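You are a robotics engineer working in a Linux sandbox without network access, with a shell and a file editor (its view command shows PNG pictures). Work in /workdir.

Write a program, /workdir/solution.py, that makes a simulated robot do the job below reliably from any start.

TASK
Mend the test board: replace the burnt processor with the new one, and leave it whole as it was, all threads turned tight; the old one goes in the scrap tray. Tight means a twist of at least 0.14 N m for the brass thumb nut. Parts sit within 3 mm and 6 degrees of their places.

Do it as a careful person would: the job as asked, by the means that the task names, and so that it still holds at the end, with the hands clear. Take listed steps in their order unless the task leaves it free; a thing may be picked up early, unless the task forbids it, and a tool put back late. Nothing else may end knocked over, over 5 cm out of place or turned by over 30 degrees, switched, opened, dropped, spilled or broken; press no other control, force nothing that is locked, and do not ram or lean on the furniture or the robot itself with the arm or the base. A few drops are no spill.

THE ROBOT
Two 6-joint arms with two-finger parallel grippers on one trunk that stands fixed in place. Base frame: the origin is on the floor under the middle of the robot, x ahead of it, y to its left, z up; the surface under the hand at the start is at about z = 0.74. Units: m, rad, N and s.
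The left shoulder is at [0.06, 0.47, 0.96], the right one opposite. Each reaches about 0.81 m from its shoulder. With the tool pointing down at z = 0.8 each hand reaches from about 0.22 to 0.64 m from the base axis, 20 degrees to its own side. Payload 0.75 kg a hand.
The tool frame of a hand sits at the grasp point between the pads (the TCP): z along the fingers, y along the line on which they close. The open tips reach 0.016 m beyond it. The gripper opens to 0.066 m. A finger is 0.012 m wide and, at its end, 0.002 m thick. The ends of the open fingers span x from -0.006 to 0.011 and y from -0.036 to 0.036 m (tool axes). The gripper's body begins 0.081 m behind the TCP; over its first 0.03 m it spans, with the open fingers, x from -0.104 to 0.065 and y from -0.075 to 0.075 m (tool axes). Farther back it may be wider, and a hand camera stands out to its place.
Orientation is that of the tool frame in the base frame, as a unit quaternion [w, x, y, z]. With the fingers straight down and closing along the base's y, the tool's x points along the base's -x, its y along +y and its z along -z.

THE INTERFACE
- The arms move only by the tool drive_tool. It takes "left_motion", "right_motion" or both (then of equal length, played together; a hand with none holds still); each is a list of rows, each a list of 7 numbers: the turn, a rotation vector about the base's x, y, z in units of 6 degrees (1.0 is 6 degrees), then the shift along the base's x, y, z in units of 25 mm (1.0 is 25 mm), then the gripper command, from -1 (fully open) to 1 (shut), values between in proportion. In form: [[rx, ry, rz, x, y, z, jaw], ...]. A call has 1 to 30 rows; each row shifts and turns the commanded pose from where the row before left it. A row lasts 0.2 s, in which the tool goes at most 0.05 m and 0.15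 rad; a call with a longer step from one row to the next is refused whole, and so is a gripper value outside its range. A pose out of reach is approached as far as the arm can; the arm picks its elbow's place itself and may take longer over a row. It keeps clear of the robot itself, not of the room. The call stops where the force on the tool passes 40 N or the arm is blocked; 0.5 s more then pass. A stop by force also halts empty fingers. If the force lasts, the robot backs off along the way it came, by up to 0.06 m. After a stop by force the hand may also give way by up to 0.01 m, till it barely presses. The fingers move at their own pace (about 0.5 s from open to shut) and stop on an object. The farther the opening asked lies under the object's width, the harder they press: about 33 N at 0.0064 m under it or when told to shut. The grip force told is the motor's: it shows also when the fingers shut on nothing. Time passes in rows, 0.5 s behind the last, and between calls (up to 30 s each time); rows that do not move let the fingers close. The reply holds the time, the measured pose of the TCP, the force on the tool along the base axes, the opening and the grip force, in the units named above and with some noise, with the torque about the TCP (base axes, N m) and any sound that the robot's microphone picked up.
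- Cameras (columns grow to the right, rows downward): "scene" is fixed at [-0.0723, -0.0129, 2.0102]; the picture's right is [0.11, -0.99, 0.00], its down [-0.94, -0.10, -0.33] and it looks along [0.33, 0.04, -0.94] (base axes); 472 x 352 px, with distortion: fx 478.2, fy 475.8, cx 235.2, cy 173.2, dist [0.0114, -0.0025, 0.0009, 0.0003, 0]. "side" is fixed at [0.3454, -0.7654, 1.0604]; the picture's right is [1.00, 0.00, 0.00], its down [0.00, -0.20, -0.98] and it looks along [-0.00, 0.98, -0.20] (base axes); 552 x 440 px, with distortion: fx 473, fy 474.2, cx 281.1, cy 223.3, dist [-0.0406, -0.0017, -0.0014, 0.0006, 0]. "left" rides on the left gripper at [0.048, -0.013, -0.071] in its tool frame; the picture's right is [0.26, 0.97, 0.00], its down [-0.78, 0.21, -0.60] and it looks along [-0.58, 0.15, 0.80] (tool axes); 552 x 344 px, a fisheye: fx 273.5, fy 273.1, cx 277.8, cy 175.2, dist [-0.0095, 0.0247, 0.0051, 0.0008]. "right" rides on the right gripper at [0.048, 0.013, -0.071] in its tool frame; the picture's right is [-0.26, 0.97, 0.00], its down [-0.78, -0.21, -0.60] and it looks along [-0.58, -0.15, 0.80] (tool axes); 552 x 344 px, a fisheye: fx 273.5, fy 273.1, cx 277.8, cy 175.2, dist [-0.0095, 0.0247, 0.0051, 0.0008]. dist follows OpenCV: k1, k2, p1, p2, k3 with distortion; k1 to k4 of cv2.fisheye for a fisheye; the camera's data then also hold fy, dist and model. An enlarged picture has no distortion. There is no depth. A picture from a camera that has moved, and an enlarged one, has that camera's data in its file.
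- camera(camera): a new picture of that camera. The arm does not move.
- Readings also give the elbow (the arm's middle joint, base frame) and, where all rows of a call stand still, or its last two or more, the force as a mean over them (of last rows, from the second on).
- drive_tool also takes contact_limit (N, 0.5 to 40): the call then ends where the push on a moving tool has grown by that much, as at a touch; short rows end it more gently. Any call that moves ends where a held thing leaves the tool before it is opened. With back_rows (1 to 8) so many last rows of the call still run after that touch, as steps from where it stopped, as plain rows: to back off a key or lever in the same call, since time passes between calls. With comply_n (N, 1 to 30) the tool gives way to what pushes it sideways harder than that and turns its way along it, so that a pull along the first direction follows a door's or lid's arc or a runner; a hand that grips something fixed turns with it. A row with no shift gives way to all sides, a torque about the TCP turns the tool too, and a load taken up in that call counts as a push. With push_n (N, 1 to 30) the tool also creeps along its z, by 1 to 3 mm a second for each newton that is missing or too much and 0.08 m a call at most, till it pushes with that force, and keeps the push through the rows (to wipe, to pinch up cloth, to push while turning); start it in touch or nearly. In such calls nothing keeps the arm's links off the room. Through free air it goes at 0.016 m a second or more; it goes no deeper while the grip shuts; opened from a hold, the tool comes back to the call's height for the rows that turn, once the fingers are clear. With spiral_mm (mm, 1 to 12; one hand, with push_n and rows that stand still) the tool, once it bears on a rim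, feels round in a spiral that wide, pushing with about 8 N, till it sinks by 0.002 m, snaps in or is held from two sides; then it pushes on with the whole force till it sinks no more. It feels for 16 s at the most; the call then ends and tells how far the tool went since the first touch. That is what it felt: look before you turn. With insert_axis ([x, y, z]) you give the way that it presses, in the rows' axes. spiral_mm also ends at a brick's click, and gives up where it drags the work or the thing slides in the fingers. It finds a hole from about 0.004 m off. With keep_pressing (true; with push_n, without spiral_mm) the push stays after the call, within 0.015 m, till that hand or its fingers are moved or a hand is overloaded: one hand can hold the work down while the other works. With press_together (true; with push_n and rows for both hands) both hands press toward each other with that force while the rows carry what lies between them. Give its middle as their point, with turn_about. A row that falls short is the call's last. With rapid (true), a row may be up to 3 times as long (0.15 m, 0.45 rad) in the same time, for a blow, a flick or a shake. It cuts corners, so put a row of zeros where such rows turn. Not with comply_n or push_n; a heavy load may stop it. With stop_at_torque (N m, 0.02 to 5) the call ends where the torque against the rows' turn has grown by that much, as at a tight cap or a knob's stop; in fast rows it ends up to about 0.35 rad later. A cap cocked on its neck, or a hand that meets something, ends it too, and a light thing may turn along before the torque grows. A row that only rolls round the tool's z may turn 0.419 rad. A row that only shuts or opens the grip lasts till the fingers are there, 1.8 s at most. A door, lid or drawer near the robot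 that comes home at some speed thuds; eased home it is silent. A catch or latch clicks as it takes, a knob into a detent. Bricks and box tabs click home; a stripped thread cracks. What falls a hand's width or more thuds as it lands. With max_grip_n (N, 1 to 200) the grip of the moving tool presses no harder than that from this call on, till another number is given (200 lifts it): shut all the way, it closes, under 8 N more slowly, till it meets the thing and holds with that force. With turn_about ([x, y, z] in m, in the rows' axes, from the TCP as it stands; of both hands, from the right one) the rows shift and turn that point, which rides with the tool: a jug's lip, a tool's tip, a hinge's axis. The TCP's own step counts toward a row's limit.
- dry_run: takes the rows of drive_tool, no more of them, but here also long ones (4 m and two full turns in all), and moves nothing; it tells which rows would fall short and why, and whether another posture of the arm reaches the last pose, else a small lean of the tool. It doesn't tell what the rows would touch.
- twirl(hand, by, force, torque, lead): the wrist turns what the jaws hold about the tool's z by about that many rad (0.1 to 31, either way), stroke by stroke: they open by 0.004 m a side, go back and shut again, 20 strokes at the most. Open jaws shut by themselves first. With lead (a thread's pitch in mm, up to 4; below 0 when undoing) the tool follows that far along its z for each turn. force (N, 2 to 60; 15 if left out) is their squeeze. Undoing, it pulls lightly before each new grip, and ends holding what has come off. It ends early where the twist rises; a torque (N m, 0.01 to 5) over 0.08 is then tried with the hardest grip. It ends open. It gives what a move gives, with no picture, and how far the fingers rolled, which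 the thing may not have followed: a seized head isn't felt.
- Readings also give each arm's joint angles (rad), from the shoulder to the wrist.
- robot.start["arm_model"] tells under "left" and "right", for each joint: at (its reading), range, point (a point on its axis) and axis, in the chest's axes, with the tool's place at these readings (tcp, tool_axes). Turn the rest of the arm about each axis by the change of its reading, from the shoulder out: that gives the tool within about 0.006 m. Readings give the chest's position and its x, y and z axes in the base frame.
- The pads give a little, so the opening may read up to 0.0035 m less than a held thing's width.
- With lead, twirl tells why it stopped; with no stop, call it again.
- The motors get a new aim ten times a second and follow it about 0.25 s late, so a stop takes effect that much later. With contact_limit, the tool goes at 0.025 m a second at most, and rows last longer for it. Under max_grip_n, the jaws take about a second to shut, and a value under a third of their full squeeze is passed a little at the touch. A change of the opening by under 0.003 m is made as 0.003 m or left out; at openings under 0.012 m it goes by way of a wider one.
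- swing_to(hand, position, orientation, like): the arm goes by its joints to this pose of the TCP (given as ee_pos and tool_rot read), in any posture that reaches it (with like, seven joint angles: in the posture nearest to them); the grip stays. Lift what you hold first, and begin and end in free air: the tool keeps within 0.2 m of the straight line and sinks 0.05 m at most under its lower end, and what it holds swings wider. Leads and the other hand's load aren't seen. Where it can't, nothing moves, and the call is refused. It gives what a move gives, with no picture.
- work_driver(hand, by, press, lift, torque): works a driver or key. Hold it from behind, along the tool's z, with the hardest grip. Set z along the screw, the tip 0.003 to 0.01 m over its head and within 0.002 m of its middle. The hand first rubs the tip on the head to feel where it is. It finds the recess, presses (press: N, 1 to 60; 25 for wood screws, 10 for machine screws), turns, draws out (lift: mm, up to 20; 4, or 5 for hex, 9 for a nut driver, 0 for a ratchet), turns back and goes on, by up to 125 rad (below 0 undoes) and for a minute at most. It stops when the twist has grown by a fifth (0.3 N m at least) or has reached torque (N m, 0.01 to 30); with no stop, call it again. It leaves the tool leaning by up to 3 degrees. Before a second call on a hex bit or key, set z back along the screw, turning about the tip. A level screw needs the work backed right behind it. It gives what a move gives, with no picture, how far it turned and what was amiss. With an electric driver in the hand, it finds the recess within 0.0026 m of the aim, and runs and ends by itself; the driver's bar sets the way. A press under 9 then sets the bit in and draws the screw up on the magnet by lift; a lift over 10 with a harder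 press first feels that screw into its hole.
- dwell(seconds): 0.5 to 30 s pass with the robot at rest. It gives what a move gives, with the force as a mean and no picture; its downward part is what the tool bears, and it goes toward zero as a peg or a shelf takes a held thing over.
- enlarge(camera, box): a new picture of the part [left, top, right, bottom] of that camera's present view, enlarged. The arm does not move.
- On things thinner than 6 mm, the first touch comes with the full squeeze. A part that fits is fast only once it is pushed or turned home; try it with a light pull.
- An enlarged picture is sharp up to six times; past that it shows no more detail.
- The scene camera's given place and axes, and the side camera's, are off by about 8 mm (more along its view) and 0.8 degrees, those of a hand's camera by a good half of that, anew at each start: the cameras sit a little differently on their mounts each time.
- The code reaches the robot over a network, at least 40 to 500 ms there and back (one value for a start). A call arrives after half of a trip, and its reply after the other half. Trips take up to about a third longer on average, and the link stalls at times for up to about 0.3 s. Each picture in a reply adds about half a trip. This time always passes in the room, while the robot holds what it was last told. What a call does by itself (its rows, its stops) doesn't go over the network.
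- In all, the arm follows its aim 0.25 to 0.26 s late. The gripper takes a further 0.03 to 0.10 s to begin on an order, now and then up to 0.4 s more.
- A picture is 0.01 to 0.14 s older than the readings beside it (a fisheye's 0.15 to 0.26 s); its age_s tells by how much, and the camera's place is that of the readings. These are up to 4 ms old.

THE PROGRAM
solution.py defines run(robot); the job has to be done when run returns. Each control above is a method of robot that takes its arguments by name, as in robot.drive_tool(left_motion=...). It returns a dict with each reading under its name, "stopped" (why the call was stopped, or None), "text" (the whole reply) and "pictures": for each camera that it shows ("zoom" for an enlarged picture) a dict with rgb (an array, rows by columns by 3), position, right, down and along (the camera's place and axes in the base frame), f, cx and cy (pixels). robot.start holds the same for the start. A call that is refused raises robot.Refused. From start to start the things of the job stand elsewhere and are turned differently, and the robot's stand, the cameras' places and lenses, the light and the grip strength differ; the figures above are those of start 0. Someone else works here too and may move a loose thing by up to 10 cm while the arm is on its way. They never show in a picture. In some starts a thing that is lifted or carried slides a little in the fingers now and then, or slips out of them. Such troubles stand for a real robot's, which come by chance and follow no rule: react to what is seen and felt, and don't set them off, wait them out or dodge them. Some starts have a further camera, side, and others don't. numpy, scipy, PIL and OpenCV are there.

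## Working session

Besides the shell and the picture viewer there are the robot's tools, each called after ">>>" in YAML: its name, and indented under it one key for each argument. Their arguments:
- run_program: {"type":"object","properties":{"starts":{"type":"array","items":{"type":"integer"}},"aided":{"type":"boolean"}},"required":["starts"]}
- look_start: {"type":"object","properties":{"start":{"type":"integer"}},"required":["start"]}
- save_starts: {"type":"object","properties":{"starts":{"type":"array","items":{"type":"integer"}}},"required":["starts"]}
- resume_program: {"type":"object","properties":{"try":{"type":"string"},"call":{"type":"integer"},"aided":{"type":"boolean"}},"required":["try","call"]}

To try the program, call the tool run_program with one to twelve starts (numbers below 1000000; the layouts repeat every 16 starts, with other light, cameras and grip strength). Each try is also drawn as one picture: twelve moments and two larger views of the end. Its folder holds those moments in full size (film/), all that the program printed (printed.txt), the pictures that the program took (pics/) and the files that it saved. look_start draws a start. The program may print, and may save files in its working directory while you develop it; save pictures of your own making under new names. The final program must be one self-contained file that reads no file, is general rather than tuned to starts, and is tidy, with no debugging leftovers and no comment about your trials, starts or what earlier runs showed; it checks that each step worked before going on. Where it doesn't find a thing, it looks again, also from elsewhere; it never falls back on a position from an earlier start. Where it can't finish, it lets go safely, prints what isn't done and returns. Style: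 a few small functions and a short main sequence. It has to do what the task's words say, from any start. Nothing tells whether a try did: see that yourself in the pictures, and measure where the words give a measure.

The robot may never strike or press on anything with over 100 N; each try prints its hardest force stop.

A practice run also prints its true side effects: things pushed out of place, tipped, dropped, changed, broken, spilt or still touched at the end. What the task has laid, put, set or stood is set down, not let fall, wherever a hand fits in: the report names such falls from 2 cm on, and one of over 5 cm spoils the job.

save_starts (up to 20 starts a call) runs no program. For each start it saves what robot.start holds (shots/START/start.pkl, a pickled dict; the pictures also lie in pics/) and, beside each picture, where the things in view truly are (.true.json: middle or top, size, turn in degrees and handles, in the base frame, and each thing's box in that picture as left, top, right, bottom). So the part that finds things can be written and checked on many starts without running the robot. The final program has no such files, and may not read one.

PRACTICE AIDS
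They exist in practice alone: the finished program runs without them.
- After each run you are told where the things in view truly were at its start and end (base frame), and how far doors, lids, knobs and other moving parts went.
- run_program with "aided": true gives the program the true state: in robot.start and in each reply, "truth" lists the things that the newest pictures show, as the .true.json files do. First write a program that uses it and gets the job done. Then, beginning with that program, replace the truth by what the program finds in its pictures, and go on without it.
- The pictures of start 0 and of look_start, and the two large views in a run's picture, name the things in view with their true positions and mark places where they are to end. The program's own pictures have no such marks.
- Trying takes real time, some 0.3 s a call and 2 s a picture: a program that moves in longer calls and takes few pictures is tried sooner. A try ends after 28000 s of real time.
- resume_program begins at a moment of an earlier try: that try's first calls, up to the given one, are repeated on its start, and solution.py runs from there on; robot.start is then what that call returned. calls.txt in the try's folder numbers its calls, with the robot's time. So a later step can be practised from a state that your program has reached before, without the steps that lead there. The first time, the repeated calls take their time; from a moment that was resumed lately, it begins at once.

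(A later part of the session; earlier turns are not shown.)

```bash
cd /workdir && cat src/d_parts.py
```

```text
# ---------------------------------------------------------------- the parts

BAR_TOP = 0.778
STUD_TOP = 0.784
STUDS = [upright(0, 0.06, BAR_TOP), upright(0, -0.06, BAR_TOP)]
SOCKET = upright(0, 0, 0.759)
SEAT = upright(0, 0, 0.763)
SLOT = frame((0, 0, 6 * MM))
TRAY_FLOOR = 0.744
FIXTURES = [cuboid(length, width, TABLE, top) + (x, y, 0) for x, y, length, width, top in (
    (0, 0, 4, 4, TABLE), (0, 0, 0.2, 0.2, 0.746), (0, 0, PCB_SIDE, PCB_SIDE, PCB),  # bench, plate, circuit board
    (-0.067, 0, 0.019, 0.148, 0.762), (0.056, 0, 0.012, 0.1, 0.764), (0.077, 0, 0.024, 0.156, 0.776),  # its fittings
    *((x, y, 0.011, 0.011, 0.771) for x in (-0.029, 0.029) for y in (-0.029, 0.029)),  # the block's guides
    *((0, y, 0.006, 0.006, STUD_TOP) for y in (-0.06, 0.06)))]


def on_board(pose):
    return abs(pose[:2, 3]).max() < 0.11


def on_stud(pose):
    return min(apart(pose, stud) for stud in STUDS) < 5 * MM


def log_colours(rgb):
    return 100 * np.moveaxis(np.log(np.maximum(rgb, 0) + 10), -1, 0)


def greenness(rgb):
    red, green, blue = log_colours(rgb)
    return np.maximum(green - np.maximum(red, blue), 0)


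def yellowness(rgb):
    red, green, blue = log_colours(rgb)
    return np.maximum(np.minimum(red, green) - blue, 0)


def dimmed(rgb):
    """The picture with white glare turned yellow, as the brass under it is."""
    return np.minimum(rgb, np.float32([255, 255, 150]))


def lightness(rgb):
    return log_colours(rgb).mean(0)


class Part:
    """A loose thing. Its frame lies in the middle of its underside; pose is where it was last seen."""
    sink, leeway, least_match, signs = 0.0, 3.5 * MM, 0.5, [1]
    sway, tilts = 8, [(0, 0, 0), (0.4, 0, 0), (-0.4, 0, 0), (0, 0.4, 0), (0, -0.4, 0)]

    def __init__(self, name, pose):
        self.name, self.pose = name, pose
        self.misses = Counter()

    def solids(self, pose):
        return [carry(pose, self.body)]

    def ground(self):
        """The place on which it rests."""
        corners = carry(self.pose, self.body)
        return upright(*(corners.min(0) + corners.max(0))[:2] / 2, max(corners[:, 2].min(), TABLE))

    def laid(self, place):
        return place

    def handicap(self, choice):
        return self.misses[choice]

    def singled_out(self, view, place):
        return view

    def patches(self, view, places, tint, level, size):
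        """The poses of the patches of a colour that have about this size."""
        mask = blurred(tint(view.flatten(places + (0, 0, self.middle))), 1.0) > level
        return [raised(pose, -self.middle) for pose, length, width, fill in blobs(mask, places + (0, 0, self.middle), 5)
                if abs(length - size[0]) < size[2] and abs(width - size[1]) < size[2] and fill > 0.6]

    def match(self, image, places, half, method):
        """The best match of its pattern in a flattened image, at any yaw, and the pose that goes with it."""
        best, window = (0, None), grid(np.eye(4), half, spacing(places))
        for yaw in yaw_of(self.pose) + np.arange(-90, 90, 1.5) * DEG:
            x, y, _ = np.moveaxis(abs(carry(upright(0, 0, 0, -yaw), window)), -1, 0) / MM
            scores = cv2.matchTemplate(np.float32(image), np.float32(self.pattern(x, y)), method)
            _, top, _, (col, row) = cv2.minMaxLoc(scores)
            if top > best[0]:
                best = (top, upright(*places[row + len(x) // 2, col + len(x) // 2], yaw))
        return best

    def fit(self, view, pose, spread, axes, hidden):
        """The pose at which the part's edges fit the picture, within a spread along some axes, and how well they do."""
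        def moved(x):
            return axes @ frame(x[:3], x[3:]) @ inv(axes) @ pose

        view = view.scaled(norm(pose[:3, 3] - view.pose[:3, 3]) / view.focus[0] / self.grain)
        score = blurred(self.tint(self.singled_out(view, pose[:3, 3]).rgb), 1.0)
        score[cv2.dilate(view.silhouette(hidden), np.ones((7, 7))) > 0] = np.nan
        x, match = fit_outlines([sign * score for sign, _ in zip(cycle(self.signs), self.faces)],
                                lambda x: [view.project(carry(moved(x), face)) for face in self.faces],
                                np.multiply(spread, [MM] * 3 + [DEG] * 3), self.reaches)
        return moved(x), match


class Nut(Part):
    """A fallen nut is tipped about its y axis: by a quarter turn it lies, by half a turn it stands on its head."""
    head, boss = cylinder(10.75 * MM, 8 * MM, 21 * MM), cylinder(5.5 * MM, 0, 8 * MM)
    centre = frame((0, 0, 14.5 * MM))
    body = np.r_[head, boss]
    middle, top, radius = 14 * MM, 21 * MM, 11 * MM
    grain, reaches = 0.25 * MM, (12, 7, 4, 2)
    outline = np.array([[0.0, 0.0]])
    width, opening, least_match = 20.5 * MM, 34 * MM, 0.38
    sway, tilts = 2, [(0, 0, 0)]

    def tint(self, rgb):
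        return np.minimum(yellowness(rgb), 50) if self.lies() else rgb[..., :2].min(-1) - rgb[..., 2]

    def lies(self):
        return self.tipping() == np.pi / 2

    def tipping(self):
        return round(tilt_of(self.pose) / (np.pi / 2)) * np.pi / 2

    @property
    def faces(self):
        return [self.head, self.boss if self.lies() else self.head[24:] if self.tipping() else self.head[:24]]

    @property
    def sink(self):
        return 5 * MM if self.tipping() else 0.0

    @property
    def grips(self):
        if self.lies():
            return [self.grip(np.pi / 2, yaw * DEG, lean * DEG) for yaw in (0, 180, 90, 270) for lean in (0, 25, -25)]
        return [self.grip(self.tipping(), yaw * DEG) for yaw in range(0, 360, 45)]

    def handicap(self, choice):
        """A lying nut is taken aslant, or by its ends, only where there is no room beside it."""
        return self.misses[choice] + self.lies() * (0.7 * (choice % 3 > 0) + 1.2 * (choice > 5))

    def grip(self, tipping, yaw=0.0, lean=0.0):
        """The grip round the head in which the tool points down when the nut is tipped by this angle."""
        offset = (-3 * MM, 0, -11.5 * MM) if tipping else (0, 0, -9 * MM)
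        return self.centre @ frame(turn=(0, -tipping, 0)) @ downward(0, 0, 0, yaw) @ frame(turn=(0, lean, 0)) @ frame(offset)

    def singled_out(self, view, place):
        """The view without the tray, which is yellow too but far wider."""
        wide = 17 * MM * view.focus[0] / norm(place - view.pose[:3, 3])
        mask = np.uint8(blurred(yellowness(view.rgb) + 2 * greenness(view.rgb), 1.0) > 30)
        cv2.fillPoly(mask, cv2.findContours(mask, cv2.RETR_EXTERNAL, cv2.CHAIN_APPROX_SIMPLE)[0], 1)
        rest = np.uint8(cv2.distanceTransform(mask, cv2.DIST_L2, 5) < wide)
        return view.without(cv2.distanceTransform(rest, cv2.DIST_L2, 5) < 1.08 * wide)

    def tipped(self, place, tipping):
        """Its pose when it rests with its head over this place."""
        pose = place @ frame(turn=(0, tipping, 0)) @ inv(self.centre)
        return raised(pose, place[2, 3] - carry(pose, self.body)[:, 2].min())

    def laid(self, place):
        return self.tipped(place, self.tipping())

    def attitude(self, view, spot):
        """An upright nut shows its plain top; a fallen one is told by its silhouette."""
        face = lightness(view.flatten(grid(raised(spot, self.top), 6 * MM, MM / 4)))
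        if on_stud(spot) or np.percentile(np.hypot(*np.gradient(blurred(face, 1))), 95) < 5.3:
            return spot
        near = view.silhouette([carry(spot, cylinder(17 * MM, 0, self.top))])
        mask = near & (blurred(yellowness(view.rgb), 1.5) > 20)
        middle = np.argwhere(mask).mean(0)

        def likeness(pose):
            drawn = view.silhouette([carry(pose, self.head), carry(pose, self.boss)])
            drawn = np.roll(drawn, np.rint(middle - np.argwhere(drawn).mean(0)).astype(int), (0, 1))
            return (mask & drawn).sum() / (mask | drawn).sum()

        lying = [self.tipped(spot @ upright(0, 0, 0, yaw) @ frame((2.5 * MM, 0, 0)), np.pi / 2)
                 for yaw in np.arange(36) * 10 * DEG]
        return max([self.tipped(spot, np.pi), *lying], key=likeness)

    def sight(self, view, places):
        view = self.singled_out(view, places.mean((0, 1)))
        return [self.attitude(view, upright(*patch[:3, 3], yaw_of(self.pose)))
                for tint in (yellowness, lambda rgb: yellowness(dimmed(rgb)))
                for patch in self.patches(view, places, tint, 35, (0.025, 0.022, 0.008))
                if (yellowness(view.flatten(grid(raised(patch, self.middle), 13 * MM, MM))) > 35).mean() > 0.12]


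class Tray(Part):
    body = cuboid(0.110, 0.085, 0, 22 * MM)
    faces = [body]
    middle, top, radius = 14 * MM, 22 * MM, 70 * MM
    grain, reaches = 0.8 * MM, (12, 7, 4, 2)
    tint = staticmethod(yellowness)

    def sight(self, view, places):
        return self.patches(view, places, yellowness, 45, (0.113, 0.088, 0.014))


class Chip(Part):
    """At yaw 0 its gold corner lies toward -x, +y, as it does in the socket."""
    rim = np.array([[x, y, z] for z in (0, 1.6)
                    for x, y in ((1, 1), (-0.5, 1), (-1, 0.5), (-1, -1), (1, -1))]) * (18.85, 18.85, 1) * MM
    lid = np.concatenate([cylinder(3.6 * MM, 1.6 * MM, 4.1 * MM)[::2] + corner for corner in cuboid(0.022, 0.022, 0, 0)[:4]])
    faces, signs = [rim, lid], [1, -1]
    body = cuboid(38 * MM, 38 * MM, 0, 4.4 * MM)
    middle, top, radius = 1.6 * MM, 4.4 * MM, 27 * MM
    grain, reaches = 0.18 * MM, (18, 10, 5, 2)
    grips = [downward(0, 0, TIP + 1.6 * MM, quarter * np.pi / 2) @ frame((-3 * MM, 0, 0)) for quarter in range(4)]
    outline = body[:4, :2] * 0.7
    width, opening, sink, leeway = 28 * MM, 32.5 * MM, 5 * MM, 2 * MM
    tint = staticmethod(greenness)

    def __init__(self, name, pose, burnt):
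        super().__init__(name, pose)
        self.burnt = burnt

    def scorched(self, view, pose):
        """A burnt lid is darker than the green rim round it, a new one brighter."""
        rim = view.flatten(grid(raised(pose, self.middle), 18 * MM, MM / 2))
        lid = view.flatten(grid(raised(pose, self.top), 12 * MM, MM))
        return np.percentile(lid[..., 1], 20) < 0.9 * np.median(rim[greenness(rim) > 14][:, 1])

    def sight(self, view, places):
        found = []
        for pose in self.patches(view, places, greenness, 14, (0.038, 0.035, 0.011)):
            if self.scorched(view, pose) == self.burnt:
                turns = [pose @ upright(0, 0, 0, quarter * np.pi / 2) for quarter in range(4)]
                found.append(max(turns, key=lambda turned: np.percentile(yellowness(
                    view.flatten(grid(turned @ upright(-0.015, 0.015, MM), 4 * MM, MM / 2))), 90)))
        return found


class Block(Part):
    """At yaw 0 its fins and the slot for the bar run along y."""
    faces = [cuboid(1.3 * MM, 58 * MM, 34 * MM, 34 * MM)[:4] + (side * (7.7 + 3.44 * fin) * MM, 0, 0)
             for side in (-1, 1) for fin in range(7)]
    body = cuboid(58 * MM, 58 * MM, 0, 34 * MM)
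    middle, top, radius = 34 * MM, 34 * MM, 41 * MM
    grain, reaches = 0.22 * MM, (5, 3, 2)
    grips = [downward(0, 0, 32 * MM, yaw) @ frame((-2.5 * MM, 0, 0)) for yaw in (-np.pi / 2, np.pi / 2)]
    outline = np.r_[body[:4, :2], [[0, 0.06], [0, -0.06], [0, 0]]]
    width, opening = 57.4 * MM, OPEN
    tint = staticmethod(lightness)

    def solids(self, pose):
        return [carry(pose, self.body), carry(pose @ SLOT, Bar.body)]

    def sight(self, view, places):
        """Look for the fins at its last height, then as much higher and lower as changes their size in the view."""
        step, best = 0.05 * (view.pose[2, 3] - 0.78), (0, None)
        for up in sorted(np.arange(-6, 7) * step, key=abs):
            if best[0] < 0.6 and TABLE - step < places[0, 0, 2] + up < 0.79 and abs(up) < 0.045:
                light, size = lightness(view.flatten(places + (0, 0, up + self.top))), spacing(places)
                ridges = np.clip(blurred(light, 0.3 * MM / size) - blurred(light, 1.4 * MM / size), -15, 15)
                grain = np.indices(light.shape).sum(0) % 2
                best = max(best, self.match(ridges + grain, places + (0, 0, up), 42 * MM, cv2.TM_CCOEFF_NORMED),
                           key=lambda match: match[0])
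        return [best[1]] if best[0] > 0.3 else []

    def pattern(self, x, y):
        return np.cos((x - 7.7) * 2 * np.pi / 3.44) * (x > 5) * (x < 31) * (y < 29)


class Bar(Part):
    """It is taken by an end, as the fingers do not fit into the block's slot."""
    body = cuboid(13 * MM, 136 * MM, 0, 9 * MM)
    faces = [body]
    middle, top, radius = 5 * MM, 9 * MM, 69 * MM
    grain, reaches, least_match = 0.35 * MM, (12, 7, 4, 2), 0.25
    grips = [upright(0, 0, 0, turn) @ downward(0, -0.05, TIP + 2 * MM, np.pi / 2) for turn in (0, np.pi)]
    outline = body[:4, :2]
    width, opening = 11 * MM, 32 * MM
    tilts = [(0, 0, 0), (0.2, 0, 0), (-0.2, 0, 0)]

    def tint(self, rgb):
        return -log_colours(rgb).max(0)

    def sight(self, view, places):
        places = grid(frame(places.mean((0, 1))), 0.2, MM)
        flat = view.flatten(places + (0, 0, self.middle))
        dark, seen = self.tint(flat), flat.max(-1) > 0
        black = np.where(seen, np.clip((dark - np.median(dark[seen])) / 50, 0, 1), 0.3)
        likeness, pose = self.match(black, places, 78 * MM, cv2.TM_CCORR)
        self.likeness = likeness
        return [pose] if likeness > 0.5 else []

    def pattern(self, x, y):
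        inside, beside, beyond = (x < 6) * (y < 68), (x > 9) * (x < 14) * (y < 68), (x < 6) * (y > 68) * (y < 76)
        return inside / inside.sum() - 0.7 * beside / beside.sum() - 0.3 * beyond / beyond.sum()


def free_room(view, places):
    """For each place, how far it lies inside the bare mat round the board."""
    flat = view.flatten(places)
    colours = np.array([blurred(colour, 1.0) for colour in log_colours(flat)])
    steep = np.hypot(*np.gradient(colours, axis=(1, 2))).max(0) > 3.5
    _, labels = cv2.connectedComponents((~steep & flat.any(-1)).astype(np.uint8), connectivity=4)
    beside = labels[abs(abs(places[..., :2]).max(-1) - 0.115) < 0.008]
    mat = cv2.morphologyEx((labels == np.bincount(beside[beside > 0]).argmax()).astype(np.uint8),
                           cv2.MORPH_CLOSE, np.ones((3, 3)))
    return cv2.distanceTransform(np.pad(mat, 1), cv2.DIST_L2, 5)[1:-1, 1:-1] * spacing(places)
```

```bash
cd /workdir && cat src/e_hand.py
```

```text
# ---------------------------------------------------------------- handling

HOVER = 0.86
RESTS = 0.753  # the height of the other things on the mat
HEADROOM = 14 * MM
PITCH = 1 * MM
SNUG, TIGHT = 0.2, 0.3  # motor torques; the joint's friction takes up to a third of them
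ROLL_STIFFNESS = 7.0


class Hand(Arm):
    """An arm that takes parts and sets them down; hold is the held part's pose in the tool frame."""
    part = hold = pinch = None

    def view_of(self, part, pose, margin):
        return self.snap(self.box_round(carry(pose, cylinder(part.radius + margin, 0, part.top))))

    def fingers(self, pose, length=0.02):
        return [carry(pose, finger(self.width, side, length)) for side in (-1, 1)]

    def collision(self, part, pose, width, load=(), margin=1.5 * MM):
        """How far the fingers and their load must be raised to clear the board and the other parts."""
        sections = [carry(pose, finger(width, side, length * MM)[4:]) for side in (-1, 1) for length in (0, 5, 10, 20, 40)]
        others = [solid for other in self.bench.parts if other is not part for solid in other.solids(other.pose)]
        return overlap([*sections, *load], FIXTURES + others, margin)

    def examine(self, part, pose, shift=(2, 2, 2), turn=(1, 1, 3)):
        """The part's pose, measured where it should be within so many mm and degrees."""
        return self.best_fit(part, [pose], (*shift, *turn), pose)

    def best_fit(self, part, guesses, spread, axes):
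        view, best = self.view_of(part, guesses[0], 6 * MM), (None, 0)
        for guess in guesses:
            if best[1] < 0.8:
                fit = part.fit(view, guess, spread, axes, self.fingers(self.pose(), 0.06))
                best = fit if fit[1] > best[1] + 0.03 else best
        if best[1] < part.least_match:
            raise Trouble(f"the {part.name} is not as it should be")
        return best[0]

    def spot(self, part, goal):
        """Measure a part near its last place from over the goal, if need be from other sides."""
        self.opening = part.opening
        for turn in (0, 1.3, -1.3):
            self.hover(nudged(goal, turn=(0, 0, turn)))
            seen = part.sight(self.view_of(part, part.pose, 0.025), grid(part.ground(), part.radius + 0.03, 0.4 * MM))
            if seen:
                part.pose = min(seen, key=lambda pose: apart(pose, part.pose))
                ray = (self.pose() @ self.mount - part.pose)[:3, 3]
                guesses = [raised(part.pose, up * MM, ray) @ frame(turn=tilt)
                           for up in (0, 14, -14, 28, 42) for tilt in part.tilts]
                with suppress(Trouble):
                    part.pose = level(self.best_fit(part, guesses, (5, 5, 9, part.sway, part.sway, 4), part.pose))
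                    return
        raise Trouble(f"the {part.name} is not at its last place")

    def rise(self):
        if self.pose()[2, 3] < HOVER - 0.01:
            self.move(at_height(self.pose(), HOVER), 0.015)

    def hover(self, goal, height=HOVER):
        self.rise()
        self.travel(at_height(goal, height))
        self.locate()

    def rolled(self, goal, angle):
        """The goal within reach, with the last joint at this angle."""
        return self.pose(np.r_[self.exact(self.reaching(goal, 9 * MM))[:5], angle])

    def surround(self, part, grasp, way=UP):
        """Bring the open fingers round a part; grasp() gives the tool's pose for the part's latest one."""
        if abs(self.solve(grasp())[5] - self.joints[5]) > 0.5:
            self.hover(grasp())
        above = carry(part.pose, part.body)[:, 2].max() - np.min(self.fingers(grasp()), (0, 1))[2] + 7 * MM
        self.travel(at_height(grasp(), max(grasp()[2, 3] + above + 0.015, 0.825), way))
        self.move(raised(grasp(), above, way), 0.008)
        self.locate()
        part.pose = level(self.examine(part, part.pose))
        self.trim(raised(grasp(), above, way))
        self.lower(grasp(), part.sink, part, way)

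    def lower(self, goal, beyond, part, way=UP):
        self.sink(raised(goal, -beyond, way), way)
        if self.pose()[2, 3] > goal[2, 3] + part.leeway:
            raise Trouble(f"something is in the way at the {part.name}")

    def close_on(self, part):
        self.relax(1.0)
        self.grip(0.0)
        self.pinch = self.width
        if abs(self.width - part.width) > 2.5 * MM:
            raise Trouble(f"the fingers missed the {part.name}")

    def strain(self, grasp):
        """How badly a pose of the tool suits: rolled far, out of reach, one finger low, or near the platform or the bench."""
        lean = self.lean_for(grasp)
        if lean == np.inf:
            return 1000
        grasp = self.leaning(grasp, lean)
        body = carry(grasp, gripper(OPEN)[gripper(OPEN)[:, 2] < -0.05])
        return (self.exact(grasp)[5] ** 2 + lean / DEG / 2 + 25 * abs(grasp[2, 1])
                + max(10 - self.clearance(grasp, OPEN) / MM, 0) + max(0.8 - body[:, 2].min(), 0) / MM / 2)

    def pick(self, part, target, grips=None):
        """Take a part, in the grip that has room, suits the arm here and at the target, and has failed least."""
        def cost(option):
            choice, grip = option
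            return (self.strain(part.pose @ grip) + self.strain(target @ grip) + 12 * part.handicap(choice)
                    + 3 * max(self.collision(part, part.pose @ grip, part.opening) / MM, 0))

        grasp = part.pose @ min(enumerate(grips or part.grips), key=cost)[1]
        self.spot(part, downward(*grasp[:3, 3], yaw_of(grasp)))
        choice, grip = min(enumerate(grips or part.grips), key=cost)
        part.misses[choice] += 1
        self.surround(part, lambda: self.reaching(part.pose @ grip), (part.pose @ grip)[:3, 2])
        self.close_on(part)
        part.misses.clear()
        self.part, self.hold = part, inv(self.pose()) @ part.pose
        across = carry(self.hold, part.body)[:, 1]
        self.hold[1, 3] -= (across.min() + across.max()) / 2

    def resting(self, pose, height):
        """The tool's pose that holds the part over this pose, with the lowest of part and fingers at this height."""
        goal = self.reaching(at_height(pose, height) @ inv(self.hold), self.hold[2, 3])
        return raised(goal, height - self.lowest(goal))

    def lowest(self, pose):
        return np.concatenate([carry(pose @ self.hold, self.part.body), *self.fingers(pose)])[:, 2].min()

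    def holds(self):
        if self.part and abs(self.width - self.pinch) > 3.5 * MM:
            self.part = None
        return self.part is not None

    def check_hold(self):
        """Make sure that the part is still held, and measure how it lies in the fingers."""
        part = self.part
        part.pose = self.pose() @ self.hold
        if not self.holds():
            raise Trouble(f"the {part.name} slipped from the fingers")
        slides = [nudged(part.pose, self.pose()[:3, 0] * sideways * MM - (0, 0, down * MM))
                  for down in (0, 3, 6, 9, 12) for sideways in (0, -4, 4)]
        part.pose = self.best_fit(part, slides, (3, 1, 3, 1, 4, 1), self.pose() @ frame((0, 0, 0.012)))
        self.hold = inv(self.pose()) @ part.pose

    def passing(self, pose):
        """The tool's height at which the held part passes over what lies below a pose."""
        wanting = self.collision(self.part, pose, self.width, self.part.solids(pose @ self.hold), 10 * MM)
        return pose[2, 3] + max(wanting, RESTS - self.lowest(pose)) + HEADROOM

    def lift(self):
        self.move(at_height(self.pose(), self.passing(self.pose())), 0.006)

    def convey(self, goal):
        """Take the held part to over the goal, no higher than the things on the way ask for."""
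        poses = self.line(goal, 0.012)
        ramps = 0.008 * abs(np.arange(len(poses)) - np.arange(len(poses))[:, None])
        heights = ([self.passing(pose) for pose in poses] - ramps).max(1)
        self.play([self.solve(at_height(pose, height)) for pose, height in zip(poses, heights)])
        self.settle()

    def carry_to(self, target):
        self.lift()
        self.check_hold()
        self.convey(self.resting(target, BAR_TOP))
        self.locate()
        self.check_hold()

    def line_up(self, target, height):
        """Hold the part exactly over the target, at this height."""
        self.move(self.resting(target, height), 0.006)
        self.locate()
        self.check_hold()
        self.trim(self.resting(target, height))

    def set_down(self, target, height):
        self.lower(self.resting(target, height), 6 * MM, self.part)
        self.part.pose = level(self.pose() @ self.hold)
        self.let_go()

    def park(self, target, height=TABLE):
        self.carry_to(target)
        self.move(self.resting(target, height + 8 * MM), 0.008)
        self.check_hold()
        self.set_down(target, height)

    def let_go(self):
        self.relax()
        self.grip(min(self.opening or self.width + 0.014, OPEN))
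        self.part = None
        self.move(raised(self.pose(), 0.02, self.pose()[:3, 2]), 0.005)

    def comes_off(self, nut):
        """Pull lightly; tells whether the gripped nut comes along."""
        before, aim = self.pose(), self.aim
        self.move(raised(before, 4.5 * MM))
        if self.pose()[2, 3] > before[2, 3] + 2.2 * MM:
            self.part, self.hold = nut, inv(before) @ nut.pose
        else:
            self.drive([aim])
        return self.part is not None

    def reach_for(self, nut, stud, angle):
        """Bring the open fingers round a nut on its stud, with the last joint at this angle."""
        def grasp():
            return self.rolled(at_height(stud, nut.pose[2, 3]) @ nut.grip(0), angle)

        self.spot(nut, grasp())
        self.surround(nut, grasp)
        nut.pose = at_height(stud, nut.pose[2, 3])

    def regrip(self, nut, angle):
        """Let go of a nut on its stud, roll back to this angle, measure its height and take it again."""
        self.relax()
        self.grip(31 * MM)
        self.roll(angle)
        self.swing(self.aim)
        self.locate()
        nut.pose = raised(nut.pose, 0.4 * (self.examine(nut, nut.pose, (0.2, 0.2, 4), (0.5, 0.5, 1)) - nut.pose)[2, 3])
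        self.trim(self.rolled(nut.pose @ nut.grip(0), angle), 0.8 * MM, 2.5 * MM)
        self.close_on(nut)

    def turn(self, nut, angle):
        nut.pose = raised(nut.pose, PITCH * (angle - self.joints[5]) / 2 / np.pi)
        self.roll(angle, 0.17)

    def unscrew(self, nut):
        for _ in range(14):
            self.regrip(nut, -STROKE)
            self.turn(nut, STROKE)
            if self.comes_off(nut):
                return
        raise Trouble(f"the {nut.name} does not come off")

    def start_thread(self, stud):
        """Press the held nut on its stud and turn until it has caught."""
        nut = self.part
        self.roll(STROKE)
        self.swing(self.aim)
        place = upright(*stud[:3, 3], yaw_of(self.pose() @ self.hold))
        self.line_up(place, STUD_TOP + 10 * MM)
        self.lower(self.resting(place, STUD_TOP), 6 * MM, nut)
        self.part, nut.pose = None, at_height(stud, STUD_TOP - PITCH)
        self.roll(-STROKE, 0.2)
        if self.comes_off(nut):
            raise Trouble(f"the {nut.name} does not catch its thread")

    def twist(self):
        """The clockwise torque on a nut, from the reading and from how far the last joint trails."""
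        return (self.reply[self.side + "_torque"][2] + ROLL_STIFFNESS * (self.joints[5] - self.aim[5])) / 2

    def screw_down(self, nut, floor=0.0):
        """Turn a nut down to this height, or until it is tight or the fingers keep slipping round it."""
        snug = 0
        for _ in range(16):
            self.regrip(nut, STROKE)
            for angle in np.linspace(STROKE, -STROKE, 19 if nut.pose[2, 3] < BAR_TOP + 2 * MM else 5)[1:]:
                self.turn(nut, angle)
                snug = snug + 1 if self.twist() > SNUG else 0
                if nut.pose[2, 3] < floor or snug >= (3 if self.twist() > TIGHT else 10):
                    return self.let_go()
                if snug and snug % 2 == 0 or self.width < self.pinch - 0.6 * MM:
                    break
        raise Trouble(f"the {nut.name} does not get tight")


def level(pose):
    """The pose without its tilt, if that is too small to be real."""
    return upright(*pose[:3, 3], yaw_of(pose)) if tilt_of(pose) < 4 * DEG else pose
```

```bash
cd /workdir && cat src/f_job.py
```

```text
# ---------------------------------------------------------------- the job

TILES = [upright(x, y, TABLE) for y in (-0.2, 0, 0.2, -0.4) for x in (-0.13, 0.03)]
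MAT = grid(upright(-0.04, 0, TABLE), 0.36, 1.5 * MM)
ATTEMPTS = 10


class Job:
    def __init__(self, robot):
        self.robot = robot
        self.bench = Bench(robot)
        self.hands = [Hand(robot, side, self.bench) for side in ("left", "right")]
        self.nuts = [Nut(name, stud.copy()) for name, stud in zip(("left nut", "right nut"), STUDS)]
        self.block = Block("finned block", SEAT)
        self.bar = Bar("clamp bar", SEAT @ SLOT)
        self.burnt = Chip("burnt processor", SOCKET, burnt=True)
        self.fresh = Chip("new processor", TILES[0], burnt=False)
        self.tray = Tray("scrap tray", TILES[1])
        self.block_place = self.spare = None
        self.bench.parts = [*self.nuts, self.block, self.burnt, self.fresh, self.tray]

    def take_stock(self):
        for hand in self.hands:
            hand.swing(hand.lead(hand.solve(hand.resting_place())))
        self.bench.map_board()
        self.find(self.fresh)
        self.find(self.tray)
        offset = self.use(self.nearest_hand(STUDS[0])).error[6:9].copy()
        self.bench.base = nudged(self.bench.base, offset)
        for hand in self.hands:
            hand.error[6:9] -= offset * hand.ready
        self.block_place = self.set_aside(self.block, [self.nearest_hand(SEAT)], (0, 0.2))

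    def clear_view(self, but=None):
        for hand in self.hands:
            if hand is not but and apart(hand.pose(), hand.resting_place()) > 0.03:
                hand.rise()
                hand.travel(hand.resting_place())

    def nearest_hand(self, pose):
        """In a near tie it is the hand of that side of the board, which leans clear of the block."""
        return min(self.hands, key=lambda hand: hand.distance(pose[:3, 3]) - 0.1 * hand.sign * pose[1, 3])

    def other(self, hand):
        return self.hands[hand is self.hands[0]]

    def use(self, hand):
        self.clear_view(but=hand)
        if not hand.ready:
            hand.calibrate()
        return hand

    def views(self, part):
        """Pictures of the part's last place, then of the whole bench: from the fixed camera, then from the hands."""
        tiles = [part.ground(), at_height(part.ground(), TABLE), *TILES]
        self.clear_view()
        for tile in tiles:
            yield tile, self.bench.zoom(carry(tile, cuboid(0.28, 0.28, 0, 0)))
        for tile in tiles[1:]:
            hand = self.use(self.nearest_hand(tile))
            hand.hover(downward(*tile[:2, 3], 0, np.pi) @ frame((-0.04, 0, 0)), 0.95)
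            yield tile, hand.snap(hand.box_round(carry(tile, cylinder(0.16, 0, 0))))

    def find(self, part):
        others = [nut.pose for nut in self.nuts if isinstance(part, Nut) and nut is not part]
        for count, (tile, view) in enumerate(self.views(part)):
            seen = [pose for pose in part.sight(view, grid(tile, 0.14, 0.5 * MM))
                    if pose[0, 3] < 0.15 and all(apart(pose, other) > 0.018 for other in others)]
            pose = min(seen, key=lambda pose: apart(pose, part.pose), default=None)
            if seen and (count or apart(pose, part.pose) < 6 * MM):
                part.pose = pose
                return
        raise Trouble(f"the {part.name} is nowhere to be seen")

    def survey(self):
        """How much bare mat there is round each place."""
        self.clear_view()
        room = free_room(self.bench.zoom(MAT[::480, ::480].reshape(-1, 3)), MAT)
        return np.where(MAT[..., 0] < 0.1, room, 0)

    def best_place(self, room, outline, hands, near, front=0.07):
        """The place where all points of an outline lie on bare mat, within reach of these hands, and its worth."""
        margin = np.min([np.roll(room, -np.rint(point / (1.5 * MM)).astype(int), (0, 1)) for point in outline], 0)
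        beyond = np.max([abs(hand.distance(MAT) - 0.425) for hand in hands], 0) - 0.145
        worth = np.minimum(margin, 0.03) - 0.04 * norm(MAT[..., :2] - near, axis=-1) - 0.5 * np.maximum(beyond, 0)
        worth[(margin < 0.008) | (beyond > 0.05) | (MAT[..., 0] > 0.02)] = -np.inf
        worth[carry(inv(self.bench.base), MAT)[..., 0] < PLATFORM_FRONT + front] = -np.inf
        return upright(*MAT.reshape(-1, 3)[worth.argmax()]), worth.max()

    def set_aside(self, part, hands, near):
        """Choose where a part goes to wait, or when something goes wrong; nuts leave room for the block."""
        room = self.survey()
        if isinstance(part, Nut):
            room = np.minimum(room, norm((MAT - self.block_place[:3, 3]) * (1, 0.6, 0), axis=-1) - 0.045)
        self.spare, worth = self.best_place(room, part.outline, hands, near)
        if worth == -np.inf:
            raise Trouble(f"there is no room for the {part.name}")
        return self.spare

    def turning_place(self, nut, hand):
        """A hand, this one if it may be, and a place on the mat where it can lean both ways over a nut."""
        room = self.survey()
        mat = cv2.convexHull(MAT[room > 0][:, :2].astype(np.float32))
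        spots = sorted(MAT[::14, ::14][room[::14, ::14] > 0.025], key=lambda spot: norm(spot - nut.pose[:3, 3]))
        for hand, spot, yaw in product((hand, self.other(hand)), spots, np.arange(0, 360, 15) * DEG):
            place = upright(*spot, yaw)
            ends = carry(place, [[0.15, 0, 0], [-0.11, 0, 0]])[:, :2].tolist()
            if all(cv2.pointPolygonTest(mat, end, False) > 0 for end in ends) and all(
                    hand.at_ease(nut.tipped(place, tipping) @ nut.grip(53 * DEG), nut.opening)
                    for tipping in np.radians([90, 6, 70, 45, 25])):
                return hand, place
        raise Trouble(f"there is no room to turn the {nut.name} over")

    def hand_over(self, part, taker):
        """Have the other hand lay a part on the mat where this one reaches it."""
        giver = self.other(taker)
        place = self.set_aside(part, self.hands, part.pose[:2, 3])
        self.use(giver).pick(part, place)
        giver.park(part.laid(place))
        self.find(part)

    def fetch(self, part, hand, target):
        self.find(part)
        own, others = (arm.lean_for(part.pose @ part.grips[0]) for arm in (hand, self.other(hand)))
        if own > others + 2 * DEG or sum(part.misses.values()) % 4 == 3 and others < 15 * DEG:
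            self.hand_over(part, hand)
        self.spare = part.ground()
        if on_board(part.pose) or isinstance(part, Chip):
            self.set_aside(part, [hand], part.pose[:2, 3])
        self.use(hand).pick(part, target)

    def take_off_nut(self, nut, stud):
        self.find(nut)
        hand = self.nearest_hand(nut.pose)
        place = self.set_aside(nut, [hand], (-0.12, 2 * stud[1, 3]))
        if apart(nut.pose, stud) < 5 * MM:
            self.use(hand).reach_for(nut, stud, -STROKE)
            hand.unscrew(nut)
        elif on_board(nut.pose):
            self.use(hand).pick(nut, place)
        if hand.part:
            hand.park(nut.laid(place))

    def take_off_block(self):
        self.find(self.block)
        if on_board(self.block.pose):
            hand = self.nearest_hand(SEAT)
            place = self.set_aside(self.block, [hand], self.block_place[:2, 3])
            self.use(hand).pick(self.block, place)
            hand.park(place)

    def scrap_chip(self):
        self.find(self.tray)
        self.find(self.burnt)
        if apart(self.burnt.pose, self.tray.pose) < 0.035:
            return
        hand = self.nearest_hand(self.burnt.pose)
        if hand.distance(self.tray.pose[:3, 3]) > 0.68:
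            hand = self.nearest_hand(self.tray.pose)

        def place():
            middle = upright(*self.tray.pose[:2, 3], TRAY_FLOOR, wrapped(yaw_of(self.tray.pose), np.pi / 2))
            return nudged(middle, -0.012 * hand.outward(middle))

        self.fetch(self.burnt, hand, place())
        hand.carry_to(place())
        self.tray.pose = hand.examine(self.tray, self.tray.pose, (6, 6, 3), (1, 1, 3))
        hand.park(place(), TRAY_FLOOR)
        self.find(self.tray)
        self.find(self.burnt)
        if apart(self.burnt.pose, self.tray.pose) > 0.035:
            raise Trouble("the burnt processor is not in the tray")

    def fit_chip(self):
        hand = self.nearest_hand(SOCKET)
        self.fetch(self.fresh, hand, SOCKET)
        hand.carry_to(SOCKET)
        hand.line_up(SOCKET, SOCKET[2, 3] + 11 * MM)
        hand.set_down(SOCKET, SOCKET[2, 3])
        hand.locate()
        self.fresh.pose = hand.examine(self.fresh, SOCKET, (2, 2, 2), (4, 4, 3))
        check_place(self.fresh, SOCKET, 1.3 * MM, 2.2 * DEG)

    def fit_block(self):
        """Thread the bar on its studs first, then shift the block along it into its guides."""
        hand = self.nearest_hand(SEAT)
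        self.fetch(self.block, hand, SEAT)
        hand.lift()
        hand.check_hold()
        slid = (inv(self.block.pose) @ hand.examine(self.bar, self.block.pose @ SLOT, (0.5, 8, 0.5), (0.3, 0.3, 0.5)))[1, 3]
        threading = SEAT @ upright(0, -slid, 0)
        hand.carry_to(threading)
        hand.line_up(threading, SEAT[2, 3] + 24 * MM)
        hand.lower(hand.resting(threading, SEAT[2, 3] + 11 * MM), 0, self.block)
        if abs(slid) > 1.5 * MM:
            hand.line_up(SEAT, SEAT[2, 3] + 11 * MM)
        hand.set_down(SEAT, SEAT[2, 3])
        hand.locate()
        self.block.pose = hand.examine(self.block, SEAT)
        self.bar.pose = hand.examine(self.bar, SEAT @ SLOT, (0.5, 3, 6), (2, 0.3, 0.5))
        check_place(self.block, SEAT, 2 * MM, 2.5 * DEG)
        check_place(self.bar, SEAT @ SLOT, 3 * MM, 3 * DEG)

    def stand_up(self, nut, hand):
        """Put a fallen nut back on its foot: taken leaning one way and set down leaning the other, it turns a quarter."""
        hand, place = self.turning_place(nut, hand)
        self.fetch(nut, hand, nut.laid(place))
        self.spare = place
        hand.park(nut.laid(place))
        for tipping in np.arange(nut.tipping(), 0.1, -np.pi / 2):
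            turned = nut.tipped(place, tipping - 84 * DEG)
            hand.pick(nut, turned, [nut.grip(tipping - 37 * DEG)])
            hand.park(turned)

    def fit_nut(self, nut, stud):
        """Run a nut down to just over the bar: tightened alone, it would tip the bar and the block."""
        hand = self.nearest_hand(stud)
        fallen = nut.tipping()
        self.find(nut)
        if fallen or nut.tipping():
            self.stand_up(nut, hand)
        if apart(nut.pose, stud) < 5 * MM:
            self.use(hand).reach_for(nut, stud, STROKE)
            hand.close_on(nut)
            hand.comes_off(nut)
        else:
            self.fetch(nut, hand, stud)
            if nut.tipping():
                raise Trouble(f"the {nut.name} has fallen over")
        if hand.part:
            hand.carry_to(stud)
            hand.start_thread(stud)
        hand.screw_down(nut, BAR_TOP + 0.5 * MM)
        self.check_nut(hand, nut, stud)

    def tighten_nut(self, nut, stud):
        hand = self.use(self.nearest_hand(stud))
        hand.reach_for(nut, stud, STROKE)
        hand.screw_down(nut)
        self.check_nut(hand, nut, stud)

    def check_nut(self, hand, nut, stud):
        hand.locate()
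        nut.pose = hand.examine(nut, stud, (0.5, 0.5, 4))
        check_place(nut, stud, 2.8 * MM, 5 * DEG)

    def recover(self):
        """Set down what is held, open the fingers and get clear."""
        for hand in self.hands:
            if hand.holds():
                hand.lift()
                here = hand.pose() @ hand.hold
                hand.convey(nudged(hand.pose(), np.r_[(self.spare - here)[:2, 3], 0]))
                hand.sink(raised(hand.pose(), TABLE - 0.015 - hand.lowest(hand.pose())))
                hand.part.pose = level(hand.pose() @ hand.hold)
            if hand.pose()[2, 3] < HOVER - 0.01:
                hand.let_go()
                hand.settle()

    def persist(self, step, fresh=True):
        """Try a step again and again, each time from a safe state; tells whether it worked."""
        for attempt in range(ATTEMPTS):
            try:
                if attempt or not fresh:
                    self.recover()
                step()
                return True
            except Exception as trouble:
                print("Trouble:", trouble)
        return False

    def steps(self):
        left, right = zip(self.nuts, STUDS)
        return [("find the parts", self.take_stock),
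                ("take off the left nut", lambda: self.take_off_nut(*left)),
                ("take off the right nut", lambda: self.take_off_nut(*right)),
                ("take off the finned block with its bar", self.take_off_block),
                ("put the burnt processor in the scrap tray", self.scrap_chip),
                ("fit the new processor", self.fit_chip),
                ("fit the finned block with its bar", self.fit_block),
                ("fit the left nut", lambda: self.fit_nut(*left)),
                ("fit the right nut", lambda: self.fit_nut(*right)),
                ("tighten the right nut", lambda: self.tighten_nut(*right)),
                ("tighten the left nut", lambda: self.tighten_nut(*left)),
                ("check that the right nut is still tight", lambda: self.tighten_nut(*right)),
                ("take the hands away", self.clear_view)]


def check_place(part, goal, shift, tilt):
    if norm(gap(goal, part.pose)[3:]) > shift or tilt_of(part.pose) > tilt:
        raise Trouble(f"the {part.name} does not sit in its place")


def run(robot):
    job = Job(robot)
    steps = job.steps()
    while steps and job.persist(steps[0][1]):
        steps.pop(0)
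    if steps:
        job.persist(job.clear_view, fresh=False)
        print("Not done:", "; ".join(name for name, _ in steps))
```

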